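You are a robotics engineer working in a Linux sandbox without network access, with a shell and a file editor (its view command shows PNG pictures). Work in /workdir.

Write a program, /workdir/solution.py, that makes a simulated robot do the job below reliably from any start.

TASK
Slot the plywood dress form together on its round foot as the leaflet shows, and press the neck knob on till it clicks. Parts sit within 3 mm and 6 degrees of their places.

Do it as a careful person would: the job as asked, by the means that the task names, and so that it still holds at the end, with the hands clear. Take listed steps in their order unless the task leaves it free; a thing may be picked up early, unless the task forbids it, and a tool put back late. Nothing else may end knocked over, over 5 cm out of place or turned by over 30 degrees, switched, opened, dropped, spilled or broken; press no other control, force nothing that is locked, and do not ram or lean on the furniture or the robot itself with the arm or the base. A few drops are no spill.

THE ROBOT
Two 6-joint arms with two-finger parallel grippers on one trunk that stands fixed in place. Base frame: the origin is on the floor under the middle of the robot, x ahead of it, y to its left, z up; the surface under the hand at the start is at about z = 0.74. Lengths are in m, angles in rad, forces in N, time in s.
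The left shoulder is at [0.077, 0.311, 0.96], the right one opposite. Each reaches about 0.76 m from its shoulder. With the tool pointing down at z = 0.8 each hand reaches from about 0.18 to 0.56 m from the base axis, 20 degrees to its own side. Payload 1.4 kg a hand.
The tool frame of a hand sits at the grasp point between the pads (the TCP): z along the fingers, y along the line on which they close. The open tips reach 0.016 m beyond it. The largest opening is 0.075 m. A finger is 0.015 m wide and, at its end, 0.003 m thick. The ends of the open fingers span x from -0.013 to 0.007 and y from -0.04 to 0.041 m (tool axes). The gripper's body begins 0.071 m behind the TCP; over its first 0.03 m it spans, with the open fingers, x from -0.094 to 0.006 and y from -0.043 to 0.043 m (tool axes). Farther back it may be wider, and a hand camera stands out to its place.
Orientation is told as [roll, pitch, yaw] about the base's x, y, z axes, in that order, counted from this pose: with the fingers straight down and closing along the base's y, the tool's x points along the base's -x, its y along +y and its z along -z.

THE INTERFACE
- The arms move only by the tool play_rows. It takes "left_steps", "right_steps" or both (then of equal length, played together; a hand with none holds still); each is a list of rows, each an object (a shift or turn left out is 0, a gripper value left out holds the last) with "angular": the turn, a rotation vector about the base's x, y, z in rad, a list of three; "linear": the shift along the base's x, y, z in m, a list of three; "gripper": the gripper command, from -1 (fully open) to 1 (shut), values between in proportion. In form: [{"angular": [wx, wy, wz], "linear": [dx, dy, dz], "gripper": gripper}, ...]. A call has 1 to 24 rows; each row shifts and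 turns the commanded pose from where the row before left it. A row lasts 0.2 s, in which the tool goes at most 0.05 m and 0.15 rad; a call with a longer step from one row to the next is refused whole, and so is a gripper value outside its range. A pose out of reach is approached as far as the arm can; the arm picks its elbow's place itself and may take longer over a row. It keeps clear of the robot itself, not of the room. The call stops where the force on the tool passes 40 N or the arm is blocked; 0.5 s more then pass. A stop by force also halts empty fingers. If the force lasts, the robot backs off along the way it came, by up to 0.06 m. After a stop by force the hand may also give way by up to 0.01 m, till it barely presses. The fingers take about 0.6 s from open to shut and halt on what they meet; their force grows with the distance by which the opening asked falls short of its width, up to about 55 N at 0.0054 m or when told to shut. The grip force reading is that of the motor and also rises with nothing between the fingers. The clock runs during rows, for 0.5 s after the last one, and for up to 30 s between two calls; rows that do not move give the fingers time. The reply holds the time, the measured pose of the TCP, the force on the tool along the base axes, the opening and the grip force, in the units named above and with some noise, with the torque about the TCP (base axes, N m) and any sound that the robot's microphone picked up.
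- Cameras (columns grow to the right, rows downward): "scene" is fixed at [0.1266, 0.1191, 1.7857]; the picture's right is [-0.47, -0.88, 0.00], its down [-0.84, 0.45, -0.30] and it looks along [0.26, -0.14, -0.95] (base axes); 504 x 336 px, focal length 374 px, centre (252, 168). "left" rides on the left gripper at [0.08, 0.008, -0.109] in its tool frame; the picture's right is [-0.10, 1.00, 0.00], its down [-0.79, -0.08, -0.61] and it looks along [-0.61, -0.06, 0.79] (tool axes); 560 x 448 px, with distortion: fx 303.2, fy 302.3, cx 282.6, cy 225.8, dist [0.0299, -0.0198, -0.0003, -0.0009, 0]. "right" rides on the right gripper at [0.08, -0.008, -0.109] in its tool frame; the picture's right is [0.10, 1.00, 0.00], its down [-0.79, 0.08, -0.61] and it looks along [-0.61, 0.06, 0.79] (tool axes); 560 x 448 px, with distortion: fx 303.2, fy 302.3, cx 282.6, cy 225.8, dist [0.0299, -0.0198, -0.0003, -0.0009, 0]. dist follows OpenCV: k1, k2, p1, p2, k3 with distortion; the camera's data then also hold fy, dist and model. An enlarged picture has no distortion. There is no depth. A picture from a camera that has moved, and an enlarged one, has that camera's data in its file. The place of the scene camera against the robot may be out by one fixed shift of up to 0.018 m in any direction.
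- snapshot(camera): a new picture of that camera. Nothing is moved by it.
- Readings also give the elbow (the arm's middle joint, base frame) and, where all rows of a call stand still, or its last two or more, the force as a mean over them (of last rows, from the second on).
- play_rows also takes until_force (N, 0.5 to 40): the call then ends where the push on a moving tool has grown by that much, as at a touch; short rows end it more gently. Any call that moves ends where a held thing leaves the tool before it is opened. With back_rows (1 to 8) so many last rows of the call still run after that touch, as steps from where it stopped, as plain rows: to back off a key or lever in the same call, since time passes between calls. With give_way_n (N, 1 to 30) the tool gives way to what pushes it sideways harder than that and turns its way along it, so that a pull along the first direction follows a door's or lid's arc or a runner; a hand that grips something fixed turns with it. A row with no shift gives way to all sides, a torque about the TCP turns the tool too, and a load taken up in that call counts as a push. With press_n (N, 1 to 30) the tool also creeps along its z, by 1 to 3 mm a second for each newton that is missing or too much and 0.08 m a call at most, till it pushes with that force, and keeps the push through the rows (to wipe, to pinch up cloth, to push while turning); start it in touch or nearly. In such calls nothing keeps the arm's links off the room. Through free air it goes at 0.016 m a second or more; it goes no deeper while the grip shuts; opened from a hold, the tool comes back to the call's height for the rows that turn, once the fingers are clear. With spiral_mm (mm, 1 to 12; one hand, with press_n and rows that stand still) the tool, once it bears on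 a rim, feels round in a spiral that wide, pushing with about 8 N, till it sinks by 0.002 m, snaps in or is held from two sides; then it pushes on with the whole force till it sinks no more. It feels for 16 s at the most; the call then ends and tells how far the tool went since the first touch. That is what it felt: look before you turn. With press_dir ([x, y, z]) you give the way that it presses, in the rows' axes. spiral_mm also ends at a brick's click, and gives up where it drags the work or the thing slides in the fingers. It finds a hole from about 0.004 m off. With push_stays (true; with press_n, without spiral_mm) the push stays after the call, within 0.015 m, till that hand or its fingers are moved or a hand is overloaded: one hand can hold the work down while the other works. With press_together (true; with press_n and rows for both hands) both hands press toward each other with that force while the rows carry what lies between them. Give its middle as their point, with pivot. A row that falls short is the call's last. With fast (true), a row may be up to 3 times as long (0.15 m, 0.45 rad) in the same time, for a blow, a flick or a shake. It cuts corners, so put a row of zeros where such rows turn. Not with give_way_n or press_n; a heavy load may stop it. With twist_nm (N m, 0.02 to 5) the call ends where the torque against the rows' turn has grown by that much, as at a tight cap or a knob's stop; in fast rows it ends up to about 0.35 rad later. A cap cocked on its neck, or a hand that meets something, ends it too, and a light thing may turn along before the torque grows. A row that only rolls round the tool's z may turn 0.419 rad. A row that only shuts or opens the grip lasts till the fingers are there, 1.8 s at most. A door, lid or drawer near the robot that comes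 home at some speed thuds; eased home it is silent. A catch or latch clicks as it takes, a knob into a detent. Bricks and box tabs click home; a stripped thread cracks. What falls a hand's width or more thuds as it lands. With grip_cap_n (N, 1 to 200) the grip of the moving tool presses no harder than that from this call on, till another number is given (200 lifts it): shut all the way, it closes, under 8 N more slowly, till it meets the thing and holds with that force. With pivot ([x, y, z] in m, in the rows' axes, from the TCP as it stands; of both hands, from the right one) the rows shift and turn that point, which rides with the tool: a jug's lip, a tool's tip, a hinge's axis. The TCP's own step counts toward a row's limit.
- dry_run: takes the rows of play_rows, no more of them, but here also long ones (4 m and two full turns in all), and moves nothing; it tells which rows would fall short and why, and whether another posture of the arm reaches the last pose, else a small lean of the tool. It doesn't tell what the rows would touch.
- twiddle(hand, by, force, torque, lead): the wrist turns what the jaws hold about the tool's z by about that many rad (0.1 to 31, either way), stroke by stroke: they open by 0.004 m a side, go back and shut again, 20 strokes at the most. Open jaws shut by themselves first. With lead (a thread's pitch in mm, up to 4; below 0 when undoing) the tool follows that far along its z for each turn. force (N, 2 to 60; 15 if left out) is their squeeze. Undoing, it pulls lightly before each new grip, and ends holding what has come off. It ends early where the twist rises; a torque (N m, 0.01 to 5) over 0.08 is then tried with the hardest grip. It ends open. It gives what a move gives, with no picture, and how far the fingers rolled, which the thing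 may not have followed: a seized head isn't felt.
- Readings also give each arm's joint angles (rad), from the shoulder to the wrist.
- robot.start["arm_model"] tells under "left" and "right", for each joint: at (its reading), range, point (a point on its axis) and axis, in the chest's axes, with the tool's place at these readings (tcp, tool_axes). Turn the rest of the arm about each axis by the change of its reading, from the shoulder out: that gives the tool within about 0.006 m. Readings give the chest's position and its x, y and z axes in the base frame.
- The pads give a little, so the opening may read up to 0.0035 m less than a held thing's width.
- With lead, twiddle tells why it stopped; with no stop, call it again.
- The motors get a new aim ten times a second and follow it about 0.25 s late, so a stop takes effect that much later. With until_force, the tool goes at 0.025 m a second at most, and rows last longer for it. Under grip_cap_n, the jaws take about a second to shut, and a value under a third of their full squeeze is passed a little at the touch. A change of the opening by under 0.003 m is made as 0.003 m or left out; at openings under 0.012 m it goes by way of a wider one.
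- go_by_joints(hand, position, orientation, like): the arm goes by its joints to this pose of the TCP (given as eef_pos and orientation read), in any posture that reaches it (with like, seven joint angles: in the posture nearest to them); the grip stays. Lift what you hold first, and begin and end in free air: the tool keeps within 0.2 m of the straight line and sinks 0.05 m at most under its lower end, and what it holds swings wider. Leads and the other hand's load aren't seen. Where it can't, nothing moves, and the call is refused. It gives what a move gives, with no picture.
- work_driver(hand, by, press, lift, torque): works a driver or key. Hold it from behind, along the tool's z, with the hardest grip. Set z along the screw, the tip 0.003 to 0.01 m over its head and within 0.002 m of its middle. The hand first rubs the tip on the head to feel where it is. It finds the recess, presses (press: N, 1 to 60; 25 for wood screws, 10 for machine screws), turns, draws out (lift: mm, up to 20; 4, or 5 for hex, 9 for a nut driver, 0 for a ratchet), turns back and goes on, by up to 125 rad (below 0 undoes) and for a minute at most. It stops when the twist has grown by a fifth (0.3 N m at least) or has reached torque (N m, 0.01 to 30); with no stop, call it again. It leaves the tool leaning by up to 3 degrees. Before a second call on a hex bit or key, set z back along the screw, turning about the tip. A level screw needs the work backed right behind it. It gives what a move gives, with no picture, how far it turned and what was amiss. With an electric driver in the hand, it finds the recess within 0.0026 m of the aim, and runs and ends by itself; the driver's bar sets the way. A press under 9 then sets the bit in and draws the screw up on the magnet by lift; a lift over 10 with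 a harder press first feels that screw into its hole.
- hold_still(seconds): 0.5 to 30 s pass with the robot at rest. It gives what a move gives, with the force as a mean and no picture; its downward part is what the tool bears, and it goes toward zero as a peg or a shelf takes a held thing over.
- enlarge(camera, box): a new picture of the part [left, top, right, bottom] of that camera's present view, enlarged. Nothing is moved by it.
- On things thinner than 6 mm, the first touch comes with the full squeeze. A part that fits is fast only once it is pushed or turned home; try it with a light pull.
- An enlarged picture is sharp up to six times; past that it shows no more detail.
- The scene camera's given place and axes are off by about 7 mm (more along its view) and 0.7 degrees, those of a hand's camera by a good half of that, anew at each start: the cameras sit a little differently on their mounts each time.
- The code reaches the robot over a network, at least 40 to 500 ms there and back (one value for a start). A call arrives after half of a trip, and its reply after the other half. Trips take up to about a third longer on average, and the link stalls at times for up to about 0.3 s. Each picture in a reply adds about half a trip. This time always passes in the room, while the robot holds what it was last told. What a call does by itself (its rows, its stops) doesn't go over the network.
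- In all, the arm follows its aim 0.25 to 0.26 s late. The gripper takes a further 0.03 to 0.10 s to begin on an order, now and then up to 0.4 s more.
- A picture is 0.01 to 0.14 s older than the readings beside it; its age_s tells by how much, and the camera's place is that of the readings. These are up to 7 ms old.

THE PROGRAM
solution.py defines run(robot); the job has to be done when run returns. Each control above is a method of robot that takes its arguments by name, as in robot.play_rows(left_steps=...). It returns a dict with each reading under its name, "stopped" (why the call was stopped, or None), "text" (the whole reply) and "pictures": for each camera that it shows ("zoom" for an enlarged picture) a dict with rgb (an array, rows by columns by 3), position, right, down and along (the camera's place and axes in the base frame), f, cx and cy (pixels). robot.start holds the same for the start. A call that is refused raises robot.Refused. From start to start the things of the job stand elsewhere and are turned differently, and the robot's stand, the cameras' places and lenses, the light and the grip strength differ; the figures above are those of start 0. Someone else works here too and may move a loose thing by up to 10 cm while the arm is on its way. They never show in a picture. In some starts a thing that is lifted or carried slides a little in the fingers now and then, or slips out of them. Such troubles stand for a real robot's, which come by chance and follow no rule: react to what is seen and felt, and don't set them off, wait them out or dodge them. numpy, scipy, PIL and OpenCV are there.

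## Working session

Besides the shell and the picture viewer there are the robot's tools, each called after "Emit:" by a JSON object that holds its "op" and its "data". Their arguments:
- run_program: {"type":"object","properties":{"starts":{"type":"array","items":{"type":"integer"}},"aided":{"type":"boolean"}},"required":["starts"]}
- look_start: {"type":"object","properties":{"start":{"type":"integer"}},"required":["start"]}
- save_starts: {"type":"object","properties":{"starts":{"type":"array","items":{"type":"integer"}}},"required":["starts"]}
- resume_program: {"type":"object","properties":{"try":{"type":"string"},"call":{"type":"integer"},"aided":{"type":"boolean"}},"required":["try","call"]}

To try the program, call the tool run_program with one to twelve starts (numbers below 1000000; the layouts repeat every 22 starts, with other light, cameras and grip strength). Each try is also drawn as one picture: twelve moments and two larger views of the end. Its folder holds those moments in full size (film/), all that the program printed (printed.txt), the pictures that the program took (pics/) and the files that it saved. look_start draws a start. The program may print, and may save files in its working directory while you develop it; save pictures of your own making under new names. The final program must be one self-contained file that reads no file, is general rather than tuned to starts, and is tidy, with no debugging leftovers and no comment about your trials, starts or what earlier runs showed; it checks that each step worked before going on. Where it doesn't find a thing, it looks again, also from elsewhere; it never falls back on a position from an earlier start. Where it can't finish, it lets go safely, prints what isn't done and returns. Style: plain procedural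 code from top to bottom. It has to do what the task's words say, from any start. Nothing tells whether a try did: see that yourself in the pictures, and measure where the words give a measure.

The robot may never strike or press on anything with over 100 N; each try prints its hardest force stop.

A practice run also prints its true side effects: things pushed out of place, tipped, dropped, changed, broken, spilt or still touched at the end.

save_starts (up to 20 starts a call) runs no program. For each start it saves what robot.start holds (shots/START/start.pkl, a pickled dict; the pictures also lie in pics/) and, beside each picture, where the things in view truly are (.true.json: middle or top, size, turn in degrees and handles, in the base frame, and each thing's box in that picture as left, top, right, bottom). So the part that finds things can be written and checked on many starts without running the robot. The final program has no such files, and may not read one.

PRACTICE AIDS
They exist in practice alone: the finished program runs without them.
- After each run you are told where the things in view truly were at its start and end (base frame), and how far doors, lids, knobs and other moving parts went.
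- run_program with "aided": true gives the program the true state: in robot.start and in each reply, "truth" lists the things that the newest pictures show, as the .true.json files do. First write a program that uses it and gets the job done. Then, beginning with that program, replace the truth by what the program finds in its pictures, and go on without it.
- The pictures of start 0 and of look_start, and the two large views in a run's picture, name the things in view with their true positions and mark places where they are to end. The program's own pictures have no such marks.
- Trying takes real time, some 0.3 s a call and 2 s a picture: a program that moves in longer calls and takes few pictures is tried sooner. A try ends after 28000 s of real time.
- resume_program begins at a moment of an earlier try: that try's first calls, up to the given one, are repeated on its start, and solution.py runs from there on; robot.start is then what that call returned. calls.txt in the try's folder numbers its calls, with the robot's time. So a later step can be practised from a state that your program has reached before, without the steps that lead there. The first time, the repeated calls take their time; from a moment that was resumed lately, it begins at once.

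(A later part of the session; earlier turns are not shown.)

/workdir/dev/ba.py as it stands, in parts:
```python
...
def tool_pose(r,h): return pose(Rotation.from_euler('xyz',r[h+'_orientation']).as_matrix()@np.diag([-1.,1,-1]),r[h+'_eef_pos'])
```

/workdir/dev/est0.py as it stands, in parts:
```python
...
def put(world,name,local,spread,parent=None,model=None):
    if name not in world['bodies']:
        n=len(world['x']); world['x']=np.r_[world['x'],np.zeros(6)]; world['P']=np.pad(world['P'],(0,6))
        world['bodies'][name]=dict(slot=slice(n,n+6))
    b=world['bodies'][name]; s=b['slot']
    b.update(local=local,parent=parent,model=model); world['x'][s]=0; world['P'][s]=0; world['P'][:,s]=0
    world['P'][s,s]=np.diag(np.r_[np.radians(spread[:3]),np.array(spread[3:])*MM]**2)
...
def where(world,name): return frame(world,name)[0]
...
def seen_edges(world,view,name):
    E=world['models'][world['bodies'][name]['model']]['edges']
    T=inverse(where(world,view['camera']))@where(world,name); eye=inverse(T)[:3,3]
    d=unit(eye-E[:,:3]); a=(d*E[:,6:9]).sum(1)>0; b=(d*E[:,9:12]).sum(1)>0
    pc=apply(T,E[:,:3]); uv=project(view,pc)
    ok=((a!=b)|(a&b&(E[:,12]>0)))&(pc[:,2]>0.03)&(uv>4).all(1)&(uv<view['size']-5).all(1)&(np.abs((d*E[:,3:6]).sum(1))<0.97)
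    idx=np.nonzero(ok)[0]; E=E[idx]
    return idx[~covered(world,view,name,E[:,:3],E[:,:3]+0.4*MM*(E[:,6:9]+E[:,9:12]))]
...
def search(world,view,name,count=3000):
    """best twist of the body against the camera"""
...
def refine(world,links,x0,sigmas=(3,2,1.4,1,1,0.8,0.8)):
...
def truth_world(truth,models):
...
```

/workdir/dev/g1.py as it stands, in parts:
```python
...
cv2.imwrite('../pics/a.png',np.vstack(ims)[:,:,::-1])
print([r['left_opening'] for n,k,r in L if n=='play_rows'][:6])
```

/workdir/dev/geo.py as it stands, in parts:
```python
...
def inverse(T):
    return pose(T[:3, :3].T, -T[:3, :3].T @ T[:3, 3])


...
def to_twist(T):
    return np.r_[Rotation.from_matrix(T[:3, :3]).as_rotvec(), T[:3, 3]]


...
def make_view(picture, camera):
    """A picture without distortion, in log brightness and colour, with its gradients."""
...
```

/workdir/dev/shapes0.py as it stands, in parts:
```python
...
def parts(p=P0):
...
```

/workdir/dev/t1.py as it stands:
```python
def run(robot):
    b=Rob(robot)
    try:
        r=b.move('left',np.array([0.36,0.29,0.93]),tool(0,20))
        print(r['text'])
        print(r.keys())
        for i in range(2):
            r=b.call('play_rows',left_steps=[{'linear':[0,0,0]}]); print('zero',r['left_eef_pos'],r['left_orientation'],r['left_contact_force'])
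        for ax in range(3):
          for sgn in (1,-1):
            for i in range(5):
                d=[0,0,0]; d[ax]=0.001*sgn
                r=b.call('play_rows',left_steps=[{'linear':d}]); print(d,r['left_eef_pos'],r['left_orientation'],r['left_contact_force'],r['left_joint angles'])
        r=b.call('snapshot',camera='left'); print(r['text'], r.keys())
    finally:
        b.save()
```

```bash
cd /workdir/dev; cat shapes0.py est0.py ba.py g3.py t4.py
```

```text
from geo import *
P0=dict(
 tab=22.,tabc=1.,th=12.,w0=53.,w1=50.,h1=28.,r1=41.5,v1=4.,w2=38.5,h2=54.,r2=30.5,v2=4.,w3=27.5,h3=78.,r3=19.5,v3=4.,w4=13.,h4=102.,
 sl=2.2,ch=1.,hs=57.,hs2=57.,h5=126.,h6=114.,
 b0=13.,bs=12.,b1u=13.,b1h=12.,b2u=14.,b2h=20.,b3u=21.5,b3h=44.,b4u=23.,b4h=56.,b5u=27.,b5h=64.,b6u=25.,b6h=70.,nk=8.,b7h=76.,nc=1.5,b8h=88.,bt=48.,
 n0=13.,ns=24.,n1u=20.,n1h=14.,n2u=23.,n2h=26.,n3u=19.,n3h=36.,n4u=12.,n4h=44.,n5u=12.,n5h=52.,n6h=64.,
 m0=13.,m1u=15.,m1h=18.,m2u=16.,m2h=32.,m3u=12.3,m3h=44.,m4u=12.,
 fr=59.,fr2=60.,fh=8.,cl=23.,cw=2.9,
 t=2.)
def outlines(p):
    g=type('g',(),p)
    side=[(g.tab-g.tabc,0),(g.tab,g.tabc),(g.tab,g.th),(g.w0,g.th),(g.w1,g.h1),(g.r1,g.h1),(g.r1,g.h1+g.v1),(g.w2,g.h2),(g.r2,g.h2),(g.r2,g.h2+g.v2),(g.w3,g.h3),(g.r3,g.h3),(g.r3,g.h3+g.v3),(g.w4,g.h4)]
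    up=lambda top,d:[(g.sl+g.ch,top),(g.sl,top-g.ch),(g.sl,d)]
    dn=lambda d:[(g.sl,d),(g.sl,g.ch),(g.sl+g.ch,0)]
    o={}
    o['short']=mirrored(side+up(g.h4,g.hs))
    o['tall']=mirrored(dn(g.hs2)+side+[(g.w4,g.h5)]+up(g.h5,g.h6))
    o['wide']=mirrored(dn(g.bs)+[(g.b0,0),(g.b1u,g.b1h),(g.b2u,g.b2h),(g.b3u,g.b3h),(g.b4u,g.b4h),(g.b5u,g.b5h),(g.b6u,g.b6h),(g.nk,g.b7h),(g.nk,g.b8h-g.nc),(g.nk-g.nc,g.b8h)]+up(g.b8h,g.bt))
    neck=[(g.nk,g.n5h),(g.nk,g.n6h-g.nc),(g.nk-g.nc,g.n6h)]
    f=np.array(dn(g.ns)+[(g.n0,0),(g.n1u,g.n1h),(g.n2u,g.n2h),(g.n3u,g.n3h),(g.n4u,g.n4h),(g.n5u,g.n5h)]+neck)
    b=np.array(dn(g.ns)+[(g.m0,0),(g.m1u,g.m1h),(g.m2u,g.m2h),(g.m3u,g.m3h),(g.m4u,g.n5h)]+neck)
    o['narrow']=np.r_[f*[1,1],b[::-1]*[-1,1]]
    return o
def cross(l,w):
    arm=np.array([(w,w),(l,w),(l,-w)],float)
    return np.concatenate([arm@turn(Z,-90*k)[:2,:2].T for k in range(4)])
def hoop(ro,ri,depth=1.5):
    a=(np.arange(96)%4)/4
    return [circle(ro-depth*(1-np.sin(np.pi*a)),96),circle(ri,48)[::-1]]
def parts(p=P0):
    g=type('g',(),p); M={}
    for k,o in outlines(p).items(): M[k]=sheet_part([o],-g.t,g.t,'pink' if k in('wide','narrow') else 'tan',UPRIGHT)
    top=[circle(g.fr,96),cross(g.cl,g.cw)]; s=slab(top,-14,0)
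    M['foot']=dict(solids=[s,slab([circle(g.fr2,96)],-22,-14)],edges=np.r_[rim(top[0],0,1,3),rim(top[1],0,1,1.6),rim(circle(g.fr2,96),-22,-1,3)],skin=skin(s,1,6),colour='orange')
    for k,ro in (('large',54),('middle',43),('small',32)): M[k]=sheet_part(hoop(ro,ro-12),0,4,k,step=2.4)
    b=rectangle(125,140); s=slab([b],-8,0)
    M['rack']=dict(solids=[s],edges=rim(b,0,1,6),skin=skin(s,1,20),colour='white'); M['tray']=M['rack']
    return M
if __name__=='__main__':
    for k,m in parts().items(): print(k,m['edges'].shape,m['skin'].shape)
from geo import *
rng=np.random.default_rng(0)
def new_world(models): return dict(bodies={},x=np.zeros(0),P=np.zeros((0,0)),models=models)
def put(world,name,local,spread,parent=None,model=None):
    if name not in world['bodies']:
        n=len(world['x']); world['x']=np.r_[world['x'],np.zeros(6)]; world['P']=np.pad(world['P'],(0,6))
        world['bodies'][name]=dict(slot=slice(n,n+6))
    b=world['bodies'][name]; s=b['slot']
    b.update(local=local,parent=parent,model=model); world['x'][s]=0; world['P'][s]=0; world['P'][:,s]=0
    world['P'][s,s]=np.diag(np.r_[np.radians(spread[:3]),np.array(spread[3:])*MM]**2)
def frame(world,name):
    if name is None: return np.eye(4),np.zeros((6,len(world['x'])))
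    b=world['bodies'][name]; T,J=frame(world,b['parent'])
    T=T@b['local']@from_twist(world['x'][b['slot']]); J[:,b['slot']]+=adjoint(T)
    return T,J
def where(world,name): return frame(world,name)[0]
def covered(world,view,name,points,lifted):
    C=where(world,view['camera']); T=where(world,name); P=apply(T,lifted)
    hid=np.zeros(len(points),bool)
    for o,b in world['bodies'].items():
        if b['model']:
            Ti=inverse(where(world,o))
            for s in world['models'][b['model']]['solids']:
                hid|=hidden_by_slab(s,apply(Ti,P),apply(Ti,C[:3,3]),0 if o==name else 0.7*MM)
    return hid
def seen_edges(world,view,name):
    E=world['models'][world['bodies'][name]['model']]['edges']
    T=inverse(where(world,view['camera']))@where(world,name); eye=inverse(T)[:3,3]
    d=unit(eye-E[:,:3]); a=(d*E[:,6:9]).sum(1)>0; b=(d*E[:,9:12]).sum(1)>0
    pc=apply(T,E[:,:3]); uv=project(view,pc)
    ok=((a!=b)|(a&b&(E[:,12]>0)))&(pc[:,2]>0.03)&(uv>4).all(1)&(uv<view['size']-5).all(1)&(np.abs((d*E[:,3:6]).sum(1))<0.97)
    idx=np.nonzero(ok)[0]; E=E[idx]
    return idx[~covered(world,view,name,E[:,:3],E[:,:3]+0.4*MM*(E[:,6:9]+E[:,9:12]))]
def relative(world,view,name):
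    C,Jc=frame(world,view['camera']); T,Jo=frame(world,name)
    return inverse(C)@T, adjoint(inverse(T))@(Jo-Jc)
def search(world,view,name,count=3000):
    """best twist of the body against the camera"""
    E=world['models'][world['bodies'][name]['model']]['edges'][seen_edges(world,view,name)]
    if len(E)<30: return None,0
    E=E[np.linspace(0,len(E)-1,min(len(E),160)).astype(int)]
    T,D=relative(world,view,name); S=D@world['P']@D.T; L=np.linalg.cholesky(S+1e-12*np.eye(6))
    pc=apply(T,E[:,:3]); nrm=image_normals(pc,E[:,3:6]@T[:3,:3].T)
    bins=np.round(np.arctan2(nrm[:,1],nrm[:,0])/(np.pi/12)).astype(int)%12
    maps=edge_distances(view)
    def pixels(z):
        v=z@L.T; R=T[:3,:3]@Rotation.from_rotvec(v[:,:3]).as_matrix()
        return project(view,E[:,:3]@R.transpose(0,2,1)+(v[:,3:]@T[:3,:3].T+T[:3,3])[:,None])
    def score(z,sigma):
        uv=np.round(pixels(z)).astype(int); ins=(uv>=0).all(2)&(uv<view['size']).all(2)
        uv=np.clip(uv,0,view['size']-1); d=maps[bins,uv[...,1],uv[...,0]]
        return np.where(ins,1/(1+(d/sigma)**2),0.15).mean(1)-0.004*(z*z).sum(1)
    J=(pixels(np.eye(6)*0.01)-pixels(np.zeros((1,6)))).reshape(6,-1)*100
    w,V=np.linalg.eigh(J@J.T/len(E)); px=np.sqrt(np.maximum(w,1e-9))
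    sigma=max(1.5,px.max()/7)
    z=rng.normal(size=(count,6))@(V*np.minimum(1.3,px/sigma/2)).T
    s=score(z,sigma); z=z[np.argsort(-s)[:24]]
    while True:
        for _ in range(2):
            t=z[:,None]+rng.normal(size=(len(z),40,6))@(V*np.minimum(0.5,0.5*sigma/px)).T; t[:,0]=z
            s=score(t.reshape(-1,6),sigma).reshape(len(z),-1); z=t[np.arange(len(z)),s.argmax(1)]; s=s.max(1)
        if sigma<=1.5: break
        z=z[np.argsort(-s)[:max(6,len(z)*2//3)]]; sigma=max(1.5,sigma*0.6)
    v=L@z[s.argmax()]
    world['x']=world['x']+world['P']@D.T@np.linalg.solve(S+1e-12*np.eye(6),v)
    return v,s.max()
def residuals(world,view,name,idx,reach):
    E=world['models'][world['bodies'][name]['model']]['edges'][idx]
    T,D=relative(world,view,name); pc=apply(T,E[:,:3]); uv=project(view,pc); n=image_normals(pc,E[:,3:6]@T[:3,:3].T)
    g=np.c_[n,-(n*pc[:,:2]).sum(1)/pc[:,2]]*view['f']/pc[:,2:]@T[:3,:3]
    off,worth=edge_candidates(view,uv,n,reach)
    return np.c_[np.cross(E[:,:3],g),g],D,off,worth,g
def weigh(off,worth,sigma):
    w=worth*np.exp(-0.5*(off/sigma)**2); tot=w.sum(1)
    return (w*off).sum(1)/(tot+1e-9),tot/(tot+0.15)
def refine(world,links,x0,sigmas=(3,2,1.4,1,1,0.8,0.8)):
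    Pi=np.linalg.inv(world['P']); q={}
    for it,sg in enumerate(sigmas):
        if it in (0,3): idx=[seen_edges(world,v,n) for v,n in links]
        A=Pi.copy(); b=Pi@(x0-world['x'])
        for (v,n),i in zip(links,idx):
            if len(i)<8: continue
            H,D,off,worth,g=residuals(world,v,n,i,int(2.5*sg+1)); r,w=weigh(off,worth,sg)
            q[id(v),n]=(len(i),np.round(w.mean(),2),np.round(np.sqrt((w*r*r).sum()/w.sum()),2)); w=w/1.5**2
            A+=D.T@(H.T*w)@H@D; b+=D.T@(H.T@(w*r))
        world['x']=world['x']+np.linalg.solve(A,b)
    return np.linalg.inv(A),q
def draw(world,view,names,s=1):
    im=cv2.resize(view['rgb'],None,fx=s,fy=s,interpolation=cv2.INTER_CUBIC)
    for n in names:
        E=world['models'][world['bodies'][n]['model']]['edges'][seen_edges(world,view,n)]
        for u,v in project(view,apply(relative(world,view,n)[0],E[:,:3])): cv2.circle(im,(int(((u+.5)*s-.5)*16),int(((v+.5)*s-.5)*16)),8,(0,0,255),-1,cv2.LINE_AA,4)
    return im[::-1,::-1] if view['size'][0]==560 else im
NAMES={'weighted round foot':'foot','short skirt panel':'short','tall skirt panel':'tall','wide bodice panel':'wide','narrow bodice panel':'narrow','large hoop':'large','middle hoop':'middle','small hoop':'small','dress panel board':'rack','dress hoop board':'tray','neck knob':'knob'}
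def truth_world(truth,models):
    w=new_world(models)
    for t in truth:
        n=NAMES.get(t['name'])
        if n not in models: continue
        z={'foot':0.762,'large':0.756,'middle':0.756,'small':0.756}.get(n,0.748)
        T=pose(turn(Z,t['yaw']),[*t['centre'][:2],z])
        if n=='narrow': T=T@pose(turn(Z,180),[0.0035,0,0])
        sp=(0.01,0.01,0.3,0.4,0.4,0.05)
        if n in('short','tall','wide','narrow'): sp=(1,0.05,0.4,0.4,0.4,0.05)
        if n in('large','middle','small'): sp=(0.01,0.01,4,0.4,0.4,0.05)
        put(w,n,T,sp,model=n)
    return w
def looks_of(L):
    """group pictures by camera pose"""
    out=[]; last={}
    for n,k,r in L:
        last.update({a:b for a,b in r.items() if a!='pictures'})
        if n in('snapshot','enlarge'):
            p=list(r['pictures'].values())[0]; cam=k['camera']
            if not out or out[-1]['cam']!=cam or np.abs(out[-1]['pics'][0]['position']-p['position']).max()>5e-4: out.append(dict(cam=cam,pics=[],read=dict(last)))
            out[-1]['pics'].append(p)
    return out
from est0 import *
def shape_ba(w,links,build,p,keys,x0,sigmas,prior=1.0,verbose=True):
    p0=dict(p); Pi=np.linalg.inv(w['P']); n=len(w['x']); m=len(keys)
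    for sg in sigmas:
        w['models']=M=build(p); dM=[]
        for k in keys:
            q=dict(p); q[k]+=1e-5; M2=build(q)
            dM.append({a:(M2[a]['edges'][:,:3]-M[a]['edges'][:,:3])/1e-5 for a in M if M2[a]['edges'].shape==M[a]['edges'].shape})
        A=np.zeros((n+m,n+m)); b=np.zeros(n+m); A[:n,:n]=Pi; b[:n]=Pi@(x0-w['x'])
        A[n:,n:]=np.eye(m)/prior**2; b[n:]=[(p0[k]-p[k])/prior**2 for k in keys]; st=[]
        for v,nm in links:
            i=seen_edges(w,v,nm)
            if len(i)<8: continue
            H,D,off,worth,g=residuals(w,v,nm,i,int(2.5*sg+1)); r,wt=weigh(off,worth,sg); md=w['bodies'][nm]['model']
            st.append((wt.mean(),np.sqrt((wt*r*r).sum()/wt.sum())))
            Hs=np.array([(d[md][i]*g).sum(1) if md in d else np.zeros(len(i)) for d in dM]).T.reshape(len(i),m)
            F=np.c_[H@D,Hs]; A+=(F.T*wt)@F; b+=F.T@(wt*r)
        d=np.linalg.solve(A,b); w['x']=w['x']+d[:n]
        for k,e in zip(keys,d[n:]): p[k]+=e
        if verbose: print(sg,np.mean(st,0))
    w['models']=build(p); sd=np.sqrt(np.diag(np.linalg.inv(A)))[n:]
    print(' '.join(f'{k}={p[k]:.2f}({s:.2f})' for k,s in zip(keys,sd)))
    return st
def tool_pose(r,h): return pose(Rotation.from_euler('xyz',r[h+'_orientation']).as_matrix()@np.diag([-1.,1,-1]),r[h+'_eef_pos'])
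import pickle
from ba import *
np.set_printoptions(precision=2,suppress=True,linewidth=200)
p=dict(xa=5.,za=12.,ya=0.3,yb=3.,xc=-4.,zc=11.,yc=0.,xk=6.5,yk=7.,zk=-19.,x2=6.,y2=23.5,z2=-56.,xf=-50.,yf=2.,zf=-40.)
def line(a,b,n,t0=0.1,t1=0.9):
    a,b=np.array(a)*MM,np.array(b)*MM
    return np.array([np.r_[a+(b-a)*t,unit(b-a),X,-X,1] for t in np.linspace(t0,t1,n)])
def fe(p,s,op):
    g=type('g',(),p); f=lambda x,y,z:(x,s*(y+op/2),z)
    A,B,C,K,K2,F=f(g.xa,g.ya,g.za),f(g.xa,g.yb,g.za),f(g.xc,g.yc,g.zc),f(g.xk,g.yk,g.zk),f(g.x2,g.y2,g.z2),f(g.xf,g.yf,g.zf)
    return np.r_[line(A,B,4,0.35,0.65),line(B,K,16),line(K,K2,24),line(C,F,24,0.12,0.9)]
def build(p): return {f'g{op}':dict(edges=np.r_[fe(p,1,op),fe(p,-1,op)],solids=[]) for op in (75,38.1)}
w=new_world(build(p)); links=[]
for op in (75,38.1): put(w,f'g{op}',np.eye(4),np.ones(6)*1e-3,model=f'g{op}')
MOUNT={'left':from_twist(np.array([-0.4967,-0.5471,1.6018,0.0803,0.0077,-0.1104])),'right':from_twist(np.array([-0.5335,-0.4835,1.4153,0.08,-0.0075,-0.1093]))}
items=[]
for s in range(20):
    d=pickle.load(open(f'../shots/{s}/start.pkl','rb'))
    for h in MOUNT: items.append((f'{h}{s}',h,d['pictures'][h],75))
for s in (0,5,8):
    L=pickle.load(open(f'../runs/007_start{s}/log.pkl','rb'))
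    for h in MOUNT:
        sn=[r['pictures'][h] for n,k,r in L if n=='snapshot' and k['camera']==h]
        items+=[(f'{h}{s}',h,sn[0],75),(f'{h}{s}',h,sn[1],38.1)]
for c,h,pic,op in items:
    v=make_view(pic,c)
    if c not in w['bodies']:
        put(w,c,MOUNT[h],(0.4,0.4,0.4,4,4,4)); _,sc=search(w,v,'g75'); v.pop('distances')
    links.append((v,f'g{op}'))
st=shape_ba(w,links,build,p,list(p),0*w['x'],(4,3,2,2,1.5,1,1,1,0.8,0.8),prior=5)
print(np.array(st).T)
o=np.array([np.r_[np.degrees(w['x'][b['slot']][:3]),(b['local'][:3,:3]@w['x'][b['slot']][3:])*1000] for n,b in w['bodies'].items() if n[0]!='g'])
print(o[:20]); print(o[::2].mean(0),o[1::2].mean(0),o.std(0))
cv2.imwrite('../pics/a.png',np.hstack([draw(w,links[i][0],[links[i][1]],2)[100:620] for i in (16,43)])[:,:,::-1])
def run(robot):
    b=Rob(robot); T={t['name']:np.array(t['centre']) for t in robot.start['truth']}
    rng=np.random.default_rng(1)
    import io,contextlib
    def cam(h,p,R):
        s=SIDE[h]; c=p+R@[0.08,0.008*s,-0.109]
        return c,R@np.array([[-0.1*s,1,0],[-0.79,-0.08*s,-0.61],[-0.61,-0.06*s,0.79]]).T
    def vis(h,p,R,P):
        c,Rc=cam(h,p,R); d=(P-c)@Rc
        return d[2]>0.1 and d[2]<0.36 and abs(d[0]/d[2])<0.55 and -0.55<d[1]/d[2]<-0.1
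    try:
      with contextlib.redirect_stdout(io.StringIO()):
        for h in ('left','right'):
            s=SIDE[h]; b.move(h,np.array([0.30,0.42*s,0.98]),tool(0,15))
        for h in ('left','right'):
            s=SIDE[h]
            for g in (-1,0,1):
                b.call('play_rows',**{h+'_steps':[{'gripper':g}]}); snap(b,h)
            n=0
            tg=[T['weighted round foot']]*2+([T['short skirt panel'],T['tall skirt panel']] if s>0 else [T['large hoop'],T['middle hoop']])
            while n<16:
                p=np.array([rng.uniform(0.3,0.62),s*rng.uniform(-0.08,0.35),rng.uniform(0.92 if s>0 else 0.84,0.98)])
                R=tool(-s*rng.uniform(-40,90),rng.uniform(-10,45),rng.uniform(-15,15))
                p0,R0=pose_of(b.last,h); w=Ro.from_matrix(R@R0.T).as_rotvec()
                if not vis(h,p,R,tg[n%4]): continue
                if min(margin(h,p0+(p-p0)*t,Ro.from_rotvec(w*t).as_matrix()@R0) for t in np.linspace(0.1,1,10))<0.02: continue
                b.move(h,p,R); snap(b,h); n+=1
                if n in (4,8):
                    for d in ([0,0,.003],[0,0,-.003],[0,.003,0],[0,-.003,0]):
                        b.call('play_rows',**{h+'_steps':[{'linear':d}]}); snap(b,h)
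            b.move(h,np.array([0.30,0.42*s,0.98]),tool(0,15))
    finally:
        b.save()
```

View /workdir/start0/pics/000_scene.png

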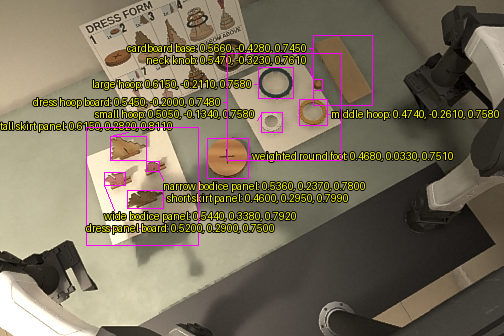

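```bash
cd /workdir; ls runs/005_start0 runs/005_start0/pics runs/006_start0/pics pics; cat dev/f1.py dev/mont.py dev/t2.py; python3 -c "
import json;print(json.dumps(json.load(open('shots/0/pics/000_scene.true.json')))[:3000])" || ls shots/0 shots/0/pics
```

```text
pics:
a.png
all0.png
all1.png
b.png

runs/005_start0:
calls.txt
film
film.png
log.pkl
pics
printed.txt
solution.py

runs/005_start0/pics:
000_left.json
000_left.png
000_right.json
000_right.png
000_scene.json
000_scene.png
002_left.json
002_left.png
003_zoom.json
003_zoom.png
004_zoom.json
004_zoom.png
005_zoom.json
005_zoom.png
009_left.json
009_left.png
010_zoom.json
010_zoom.png
011_zoom.json
011_zoom.png
013_zoom.json
013_zoom.png
017_left.json
017_left.png
018_zoom.json
018_zoom.png
019_zoom.json
019_zoom.png
021_left.json
021_left.png
022_zoom.json
022_zoom.png
026_left.json
026_left.png
030_right.json
030_right.png
031_zoom.json
031_zoom.png
032_zoom.json
032_zoom.png
035_right.json
035_right.png
036_zoom.json
036_zoom.png
037_zoom.json
037_zoom.png
041_right.json
041_right.png
042_zoom.json
042_zoom.png

runs/006_start0/pics:
000_left.json
000_left.png
000_right.json
000_right.png
000_scene.json
000_scene.png
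004_right.json
004_right.png
005_zoom.json
005_zoom.png
006_zoom.json
006_zoom.png
008_right.json
008_right.png
009_zoom.json
009_zoom.png
011_left.json
011_left.png
012_zoom.json
012_zoom.png
015_right.json
015_right.png
016_zoom.json
016_zoom.png
018_right.json
018_right.png
019_zoom.json
019_zoom.png
025_left.json
025_left.png
026_zoom.json
026_zoom.png
027_zoom.json
027_zoom.png
028_zoom.json
028_zoom.png
031_left.json
031_left.png
032_zoom.json
032_zoom.png
033_zoom.json
033_zoom.png
import pickle,time
from est0 import *
import shapes0
np.set_printoptions(precision=2,suppress=True,linewidth=200)
L=pickle.load(open('../runs/005_start0/log.pkl','rb'))
w=truth_world(L[0][2]['truth'],shapes0.parts()); ims=[]
names=[n for n in w['bodies']]; links=[]
for i,lk in enumerate(looks_of(L)):
    t0=time.time()
    vs=[make_view(p,f'c{i}') for p in lk['pics']]
    put(w,f'c{i}',vs[0]['told'],(3,3,3,6,6,6)); x0=w['x'].copy()
    order=sorted([n for n in names if n not in('rack','tray')],key=lambda n:-len(seen_edges(w,vs[0],n))/np.linalg.norm(where(w,n)[:3,3]-vs[0]['told'][:3,3])**2*(3 if n=='foot' else 1))
    v,s=search(w,vs[0],order[0])
    P,q=refine(w,[(vs[0],order[0])],x0)
    P,q=refine(w,[(vs[0],n) for n in names],x0,(6,4,3,2,1.4,1))
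    lks=[(v,n) for v in vs for n in names]
    P,q=refine(w,lks,x0); links+=lks
    d=inverse(vs[0]['told'])@where(w,f'c{i}'); e=to_twist(d)
    print(i,lk['cam'],order[0],round(s,2),np.degrees(e[:3]),e[3:]*1000,round(time.time()-t0,1),[(k[1],*map(float,a)) for k,a in q.items() if k[0]==id(vs[0])])
    ims.append(draw(w,vs[0],names))
pickle.dump((w,links),open('w5.pkl','wb'))
cv2.imwrite('../pics/a.png',np.vstack([np.hstack(ims[:3]),np.hstack([ims[3],ims[5],ims[6]])])[:,:,::-1])
import sys,glob
from PIL import Image, ImageDraw
def mont(fs,out,cols=3,flip=False,scale=1):
    ims=[Image.open(f).convert('RGB') for f in fs]
    ims=[im.rotate(180) if flip and im.size[0]==560 else im for im in ims]
    if scale!=1: ims=[im.resize((int(im.width*scale),int(im.height*scale)),Image.LANCZOS) for im in ims]
    w=max(i.width for i in ims); h=max(i.height for i in ims)
    W=Image.new('RGB',(w*min(cols,len(ims)),h*((len(ims)+cols-1)//cols)))
    for i,im in enumerate(ims):
        ImageDraw.Draw(im).text((3,3),fs[i].split('/')[-1],fill=(255,0,0)); W.paste(im,((i%cols)*w,(i//cols)*h))
    W.save(out)
if __name__=='__main__':
    import os
    mont(sys.argv[2:],sys.argv[1],cols=int(os.environ.get('COLS',3)),flip=bool(int(os.environ.get('FLIP',1))),scale=float(os.environ.get('SC',1)))
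def run(robot):
    b=Rob(robot); T={t['name']:np.array(t['centre']) for t in robot.start['truth']}
    try:
        b.move('left',np.array([0.40,0.29,0.89]),tool(-5,30)); p=snap(b,'left')
        zoom_at(b,'left',p,T['short skirt panel'],2.2)
        zoom_at(b,'left',p,T['wide bodice panel'],3.5)
        zoom_at(b,'left',p,T['narrow bodice panel'],3.5)
        b.move('left',np.array([0.40,0.29,0.93]),tool(-5,30))
        b.move('left',np.array([0.54,0.29,0.93]),tool(-5,20)); p=snap(b,'left')
        zoom_at(b,'left',p,T['tall skirt panel'],2.2)
        zoom_at(b,'left',p,T['wide bodice panel'],3)
        zoom_at(b,'left',p,T['narrow bodice panel'],3)
        b.move('left',np.array([0.42,0.29,0.95]),tool(-5,20))
        b.move('left',np.array([0.45,0.08,0.86]),tool(-30,10)); p=snap(b,'left')
        zoom_at(b,'left',p,T['weighted round foot'],1.8)
        zoom_at(b,'left',p,T['weighted round foot']+[0,0,0.01],4)
        b.move('left',np.array([0.40,0.08,0.80]),tool(-30,35)); p=snap(b,'left')
        zoom_at(b,'left',p,T['weighted round foot'],1.8)
        b.move('left',np.array([0.45,0.08,0.90]),tool(-30,35))
        b.move('left',np.array([0.58,0.03,0.90]),tool(-10,50)); p=snap(b,'left')
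        b.move('left',np.array([0.35,0.35,0.96]),tool(0,20))
        b.move('right',np.array([0.44,-0.20,0.86]),tool(10,10)); p=snap(b,'right')
        zoom_at(b,'right',p,T['middle hoop'],2.5)
        zoom_at(b,'right',p,T['small hoop'],2.5)
        b.move('right',np.array([0.56,-0.24,0.85]),tool(10,20)); p=snap(b,'right')
        zoom_at(b,'right',p,T['large hoop'],2)
        zoom_at(b,'right',p,T['neck knob'],4)
        b.move('right',np.array([0.40,-0.25,0.85]),tool(0,20))
        b.move('right',np.array([0.40,-0.25,0.80]),tool(0,38)); p=snap(b,'right')
        zoom_at(b,'right',p,T['middle hoop'],2.5)
    finally:
        b.save()
{"time_s": 0.0, "things": [{"name": "weighted round foot", "centre": [0.468, 0.033, 0.751], "size": [0.12, 0.12, 0.022], "yaw": 66.0, "tilt": 0, "foot_top_z": [0.74, 0.762], "box": [207, 138, 248, 178]}, {"name": "short skirt panel", "centre": [0.46, 0.295, 0.799], "size": [0.106, 0.004, 0.102], "yaw": -95.0, "tilt": 0, "foot_top_z": [0.748, 0.85], "box": [127, 190, 163, 208]}, {"name": "tall skirt panel", "centre": [0.615, 0.282, 0.811], "size": [0.106, 0.004, 0.126], "yaw": -95.0, "tilt": 0, "foot_top_z": [0.748, 0.874], "box": [110, 136, 146, 160]}, {"name": "wide bodice panel", "centre": [0.544, 0.338, 0.792], "size": [0.054, 0.004, 0.088], "yaw": -95.0, "tilt": 0, "foot_top_z": [0.748, 0.836], "box": [104, 172, 125, 185]}, {"name": "narrow bodice panel", "centre": [0.536, 0.237, 0.78], "size": [0.039, 0.004, 0.064], "yaw": -95.0, "tilt": 0, "foot_top_z": [0.748, 0.812], "box": [146, 161, 159, 171]}, {"name": "large hoop", "centre": [0.615, -0.211, 0.758], "size": [0.108, 0.108, 0.004], "yaw": -91.0, "tilt": 0, "foot_top_z": [0.756, 0.76], "box": [258, 67, 293, 98]}, {"name": "middle hoop", "centre": [0.474, -0.261, 0.758], "size": [0.086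, 0.086, 0.004], "yaw": -91.0, "tilt": 0, "foot_top_z": [0.756, 0.76], "box": [299, 99, 327, 125]}, {"name": "small hoop", "centre": [0.505, -0.134, 0.758], "size": [0.064, 0.064, 0.004], "yaw": -91.0, "tilt": 0, "foot_top_z": [0.756, 0.76], "box": [261, 112, 282, 132]}, {"name": "neck knob", "centre": [0.547, -0.323, 0.761], "size": [0.026, 0.026, 0.027], "yaw": -170.0, "tilt": 0, "foot_top_z": [0.748, 0.775], "box": [313, 79, 322, 90]}, {"name": "cardboard base", "centre": [0.566, -0.428, 0.745], "size": [0.106, 0.238, 0.01], "yaw": 91.0, "tilt": 0, "foot_top_z": [0.74, 0.75], "box": [313, 35, 372, 105]}, {"name": "dress panel board", "centre": [0.52, 0.29, 0.75], "size": [0.25, 0.28, 0.02], "yaw": -95.0, "tilt": 0, "foot_top_z": [0.74, 0.76], "box": [86, 127, 198, 245]}, {"name": "dress hoop board", "centre": [0.545, -0.2, 0.748], "size": [0.25, 0.28, 0.016], "yaw": -91.0, "tilt": 0, "foot_top_z": [0.74, 0.756], "box": [227, 53, 341, 160]}]}
```

```bash
cd /workdir; P=runs/005_start0/pics; python3 dev/mont.py pics/a.png $P/002_left.png $P/003_zoom.png $P/009_left.png $P/019_zoom.png $P/030_right.png $P/037_zoom.png; P=runs/006_start0/pics;  python3 dev/mont.py pics/b.png $P/005_zoom.png $P/009_zoom.png $P/016_zoom.png $P/026_zoom.png $P/032_zoom.png $P/033_zoom.png
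```

```text
(no output)
```

View /workdir/pics/a.png

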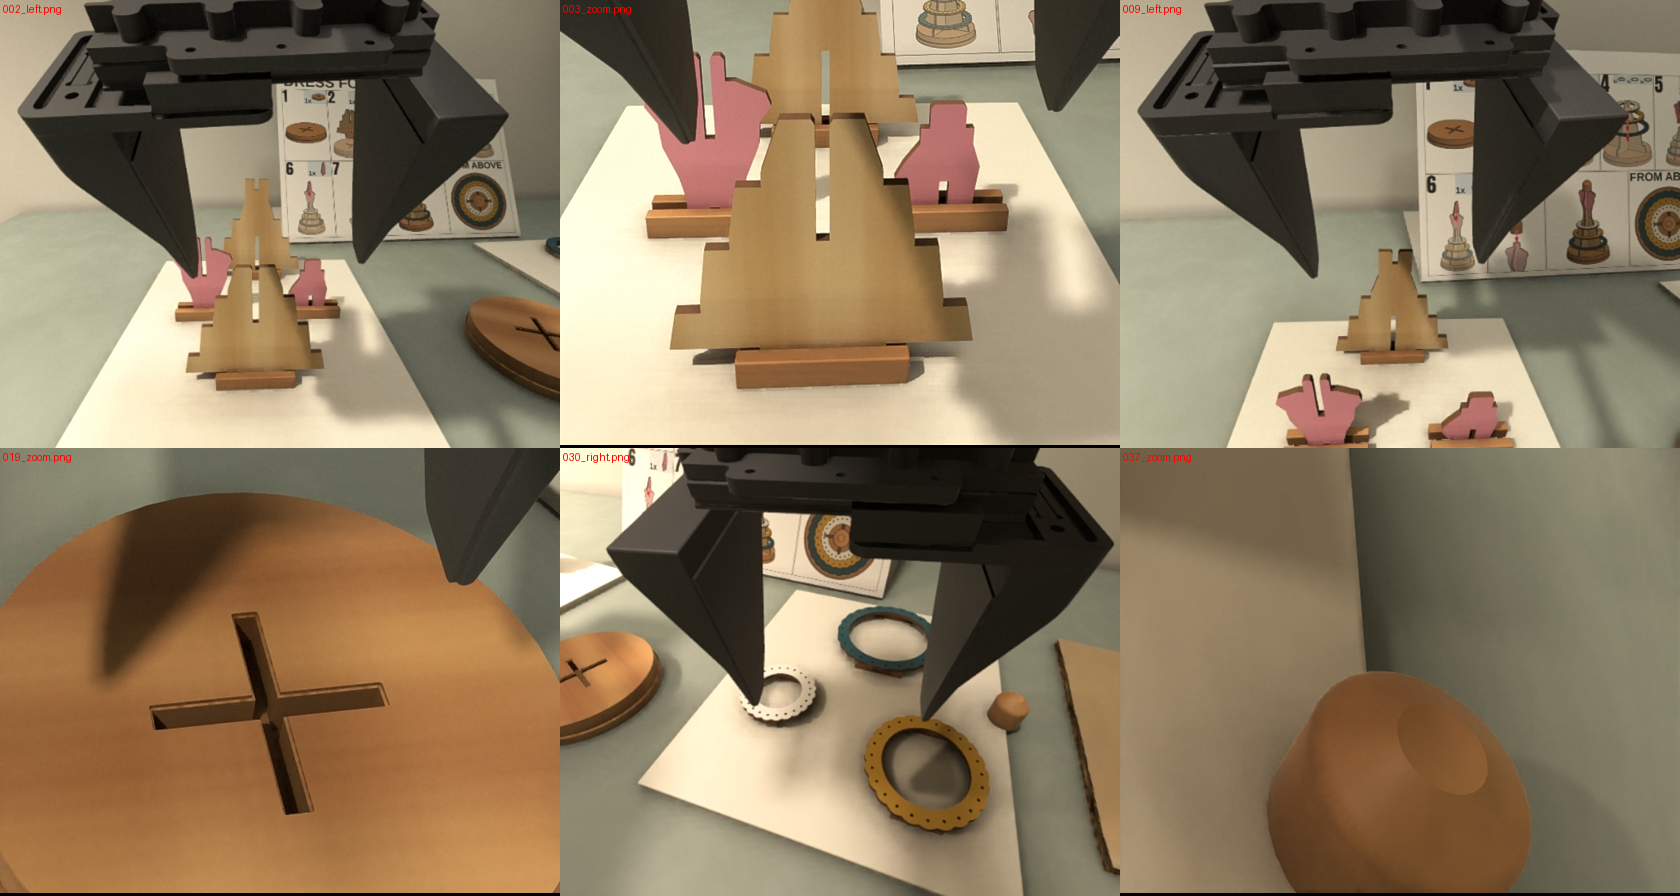

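View /workdir/pics/b.png

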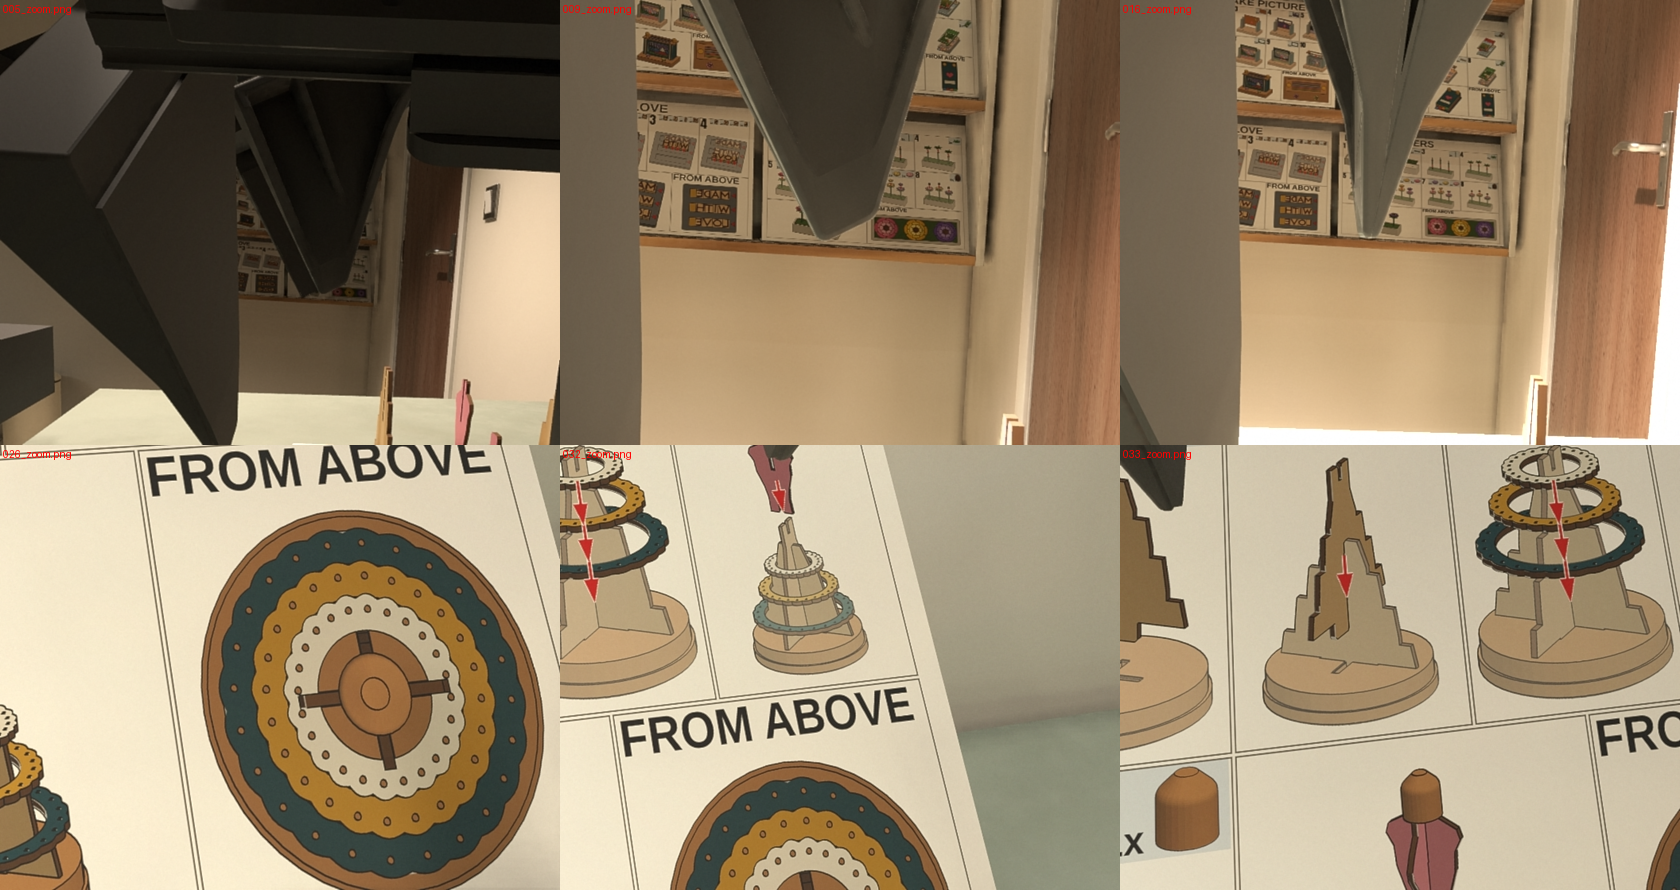

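```bash
cd /workdir/dev; cat > f2.py <<'EOF'
import pickle,time,sys
from ba import *
import shapes0
np.set_printoptions(precision=2,suppress=True,linewidth=200)
st=int(sys.argv[1])
L=pickle.load(open(f'../runs/007_start{st}/log.pkl','rb'))
w=truth_world(L[0][2]['truth'],shapes0.parts()); ims=[]
names=[n for n in w['bodies']]; links=[]; out=[]
last={}; i=0; prev={}
for n,k,r in L:
    last.update({a:b for a,b in r.items() if a!='pictures'})
    if n!='snapshot': continue
    h=k['camera']; p=r['pictures'][h]; i+=1
    if last[h+'_opening']>0.01 or last[h+'_eef_pos'][0]<0.3001 and abs(abs(last[h+'_eef_pos'][1])-0.42)<0.01 or abs(last[h+'_eef_pos'][1])>0.4: continue
    v=make_view(p,f'c{i}')
    w1=truth_world(L[0][2]['truth'],w['models'])
    put(w1,f'c{i}',v['told']@prev.get(h,np.eye(4)),(3,3,3,6,6,6) if h not in prev else (1,1,1,4,4,4)); x0=w1['x'].copy()
    order=sorted([n for n in names if n not in('rack','tray')],key=lambda n:-len(seen_edges(w1,v,n))/np.linalg.norm(where(w1,n)[:3,3]-v['told'][:3,3])**2*(3 if n=='foot' else 1))
    _,s=search(w1,v,order[0]); v.pop('distances',0)
    P,q=refine(w1,[(v,order[0])],x0)
    P,q=refine(w1,[(v,n) for n in names],x0,(6,4,3,2,1.4,1,1))
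    d=inverse(v['told'])@where(w1,f'c{i}'); e=to_twist(d)
    qual=sum(a[0]*a[1] for a in q.values())/sum(a[0] for a in q.values())
    print(i,h,order[0],round(s,2),np.degrees(e[:3]),e[3:]*1000,round(qual,2),len(q))
    if qual>0.45 and h not in prev: prev[h]=d
    if qual>0.4:
        put(w,f'c{i}',where(w1,f'c{i}'),(3,3,3,9,9,9)); links+=[(v,n) for n in names]; out.append((f'c{i}',h,dict(last),v['told']))
P,q=refine(w,links,w['x']*0,(2,1.4,1,1,0.8))
res=[]
for c,h,r,told in out:
    s=w['bodies'][c]['slot']; res.append(dict(h=h,q=np.delete(r[h+'_joint angles'],2),tool=tool_pose(r,h),told=told,true=where(w,c),P=P[s,s]))
pickle.dump(res,open(f'cal{st}.pkl','wb'))
EOF
(python3 f2.py 0 > o0.txt; python3 f2.py 8 > o8.txt) & python3 f2.py 5 > o5.txt; wait; cat o0.txt; wc -l o5.txt o8.txt
```

```text
4 left foot 0.82 [ 0.48  0.46 -4.14] [-2.49  2.9   2.83] 0.68 10
5 left foot 0.79 [ 0.74  0.65 -4.06] [-1.66  4.26  3.74] 0.66 10
6 left short 0.73 [-1.93  0.15 -4.14] [-2.07  2.69  0.83] 0.57 8
7 left foot 0.76 [-2.02  0.45 -3.62] [-1.14  3.43 -0.91] 0.63 10
8 left foot 0.74 [-2.03  0.45 -3.61] [-1.23  3.33 -0.75] 0.63 9
9 left foot 0.75 [-2.02  0.42 -3.6 ] [-1.24  3.72 -0.54] 0.64 9
10 left foot 0.76 [-2.02  0.22 -3.54] [-2.17  3.74 -0.1 ] 0.64 9
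11 left foot 0.74 [-2.01  0.39 -3.58] [-1.07  3.81 -0.52] 0.63 9
12 left foot 0.81 [-0.56  0.28 -3.89] [-2.68  1.24  0.64] 0.62 9
13 left foot 0.84 [ 0.37  0.87 -4.2 ] [-7.14  5.21  1.27] 0.32 5
14 left foot 0.45 [-2.77  3.43 -1.93] [-12.86  -1.63   7.17] 0.51 10
15 left tall 0.78 [ 0.52  0.66 -4.11] [-1.26  2.43  3.42] 0.72 4
16 left tall 0.78 [ 0.53  0.66 -4.09] [-1.05  2.22  3.48] 0.72 3
17 left tall 0.8 [ 0.53  0.61 -4.13] [-1.17  2.35  3.18] 0.72 3
18 left tall 0.78 [ 0.7   0.48 -4.07] [-2.2   2.83  3.11] 0.72 4
19 left tall 0.77 [ 0.54  0.58 -4.13] [-1.55  2.32  3.46] 0.72 4
20 left foot 0.79 [-1.4   0.5  -3.56] [-3.76  0.8   0.07] 0.63 8
21 left foot 0.8 [-1.28  0.76 -3.86] [-7.09  2.92  0.81] 0.63 5
22 left short 0.77 [-1.35 -0.05 -4.48] [-2.43  2.87  2.28] 0.47 7
23 left tall 0.78 [ 0.49  0.28 -4.19] [-1.24  4.93  3.19] 0.7 5
24 left foot 0.82 [-1.45  0.08 -3.7 ] [-2.65  2.36  0.45] 0.65 10
25 left foot 0.79 [-1.74  0.79 -3.48] [-4.6   4.04 -3.22] 0.56 5
26 left short 0.76 [ 1.78  1.03 -3.51] [-3.17  6.61  2.05] 0.67 5
27 left foot 0.81 [-2.09  0.55 -3.52] [-2.98  0.73  0.66] 0.66 8
31 right foot 0.81 [-0.05 -1.22 -3.67] [-4.85  0.91 10.33] 0.66 10
32 right foot 0.6 [ 1.26  0.36 -0.54] [ 0.32 -6.13  3.54] 0.36 9
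33 right foot 0.7 [ 1.54 -0.54 -2.74] [-2.55  3.71  4.96] 0.74 7
34 right middle 0.55 [ 2.29  0.99 -0.44] [0.2  3.98 7.1 ] 0.55 8
35 right middle 0.61 [ 2.32  0.92 -0.39] [-0.15  3.86  6.42] 0.55 8
36 right middle 0.57 [ 2.3   0.93 -0.38] [-0.2   3.9   6.95] 0.55 8
37 right middle 0.56 [ 2.33  0.9  -0.36] [-0.61  3.76  6.38] 0.55 8
38 right middle 0.55 [ 2.31  1.08 -0.47] [0.14 4.31 7.18] 0.55 8
39 right foot 0.75 [ 1.81  0.03 -2.84] [-4.32  0.28  6.08] 0.64 9
40 right foot 0.82 [ 1.75 -0.86 -3.3 ] [-8.19  1.37  6.75] 0.58 8
41 right large 0.62 [2.18 1.22 0.24] [0.41 3.97 5.94] 0.66 10
42 right foot 0.77 [ 1.55 -0.67 -2.24] [-2.67  4.68  4.72] 0.7 6
43 right foot 0.76 [ 1.57 -0.68 -2.24] [-2.23  5.04  4.52] 0.71 6
44 right foot 0.76 [ 1.59 -0.64 -2.23] [-2.72  4.93  4.82] 0.7 6
45 right foot 0.77 [ 1.56 -0.65 -2.3 ] [-2.54  4.76  4.58] 0.7 6
46 right foot 0.77 [ 1.57 -0.56 -2.39] [-1.43  4.51  4.48] 0.69 6
47 right foot 0.77 [ 0.73 -1.17 -2.99] [-2.92  3.38  7.05] 0.69 8
48 right foot 0.77 [-0.94 -1.13 -3.48] [-4.25  1.2  11.67] 0.63 9
49 right large 0.75 [ 0.97 -0.86 -2.6 ] [0.88 1.86 4.45] 0.73 4
50 right middle 0.64 [ 2.41  1.06 -0.82] [-2.7   4.28  4.53] 0.47 10
51 right foot 0.57 [3.04 1.5  0.14] [-5.05  4.05 -2.52] 0.51 6
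52 right foot 0.63 [ 2.65  0.14 -0.55] [-0.94  1.29  3.6 ] 0.44 9
53 right large 0.65 [ 2.49  0.08 -1.16] [2.49 2.64 4.02] 0.68 4
54 right middle 0.77 [ 0.81 -1.02 -2.54] [2.69 3.12 4.02] 0.74 4
  48 o5.txt
  48 o8.txt
  96 total/workdir/dev/est0.py:84: RuntimeWarning: invalid value encountered in scalar divide
  q[id(v),n]=(len(i),np.round(w.mean(),2),np.round(np.sqrt((w*r*r).sum()/w.sum()),2)); w=w/1.5**2
/workdir/dev/est0.py:84: RuntimeWarning: invalid value encountered in scalar divide
  q[id(v),n]=(len(i),np.round(w.mean(),2),np.round(np.sqrt((w*r*r).sum()/w.sum()),2)); w=w/1.5**2
```

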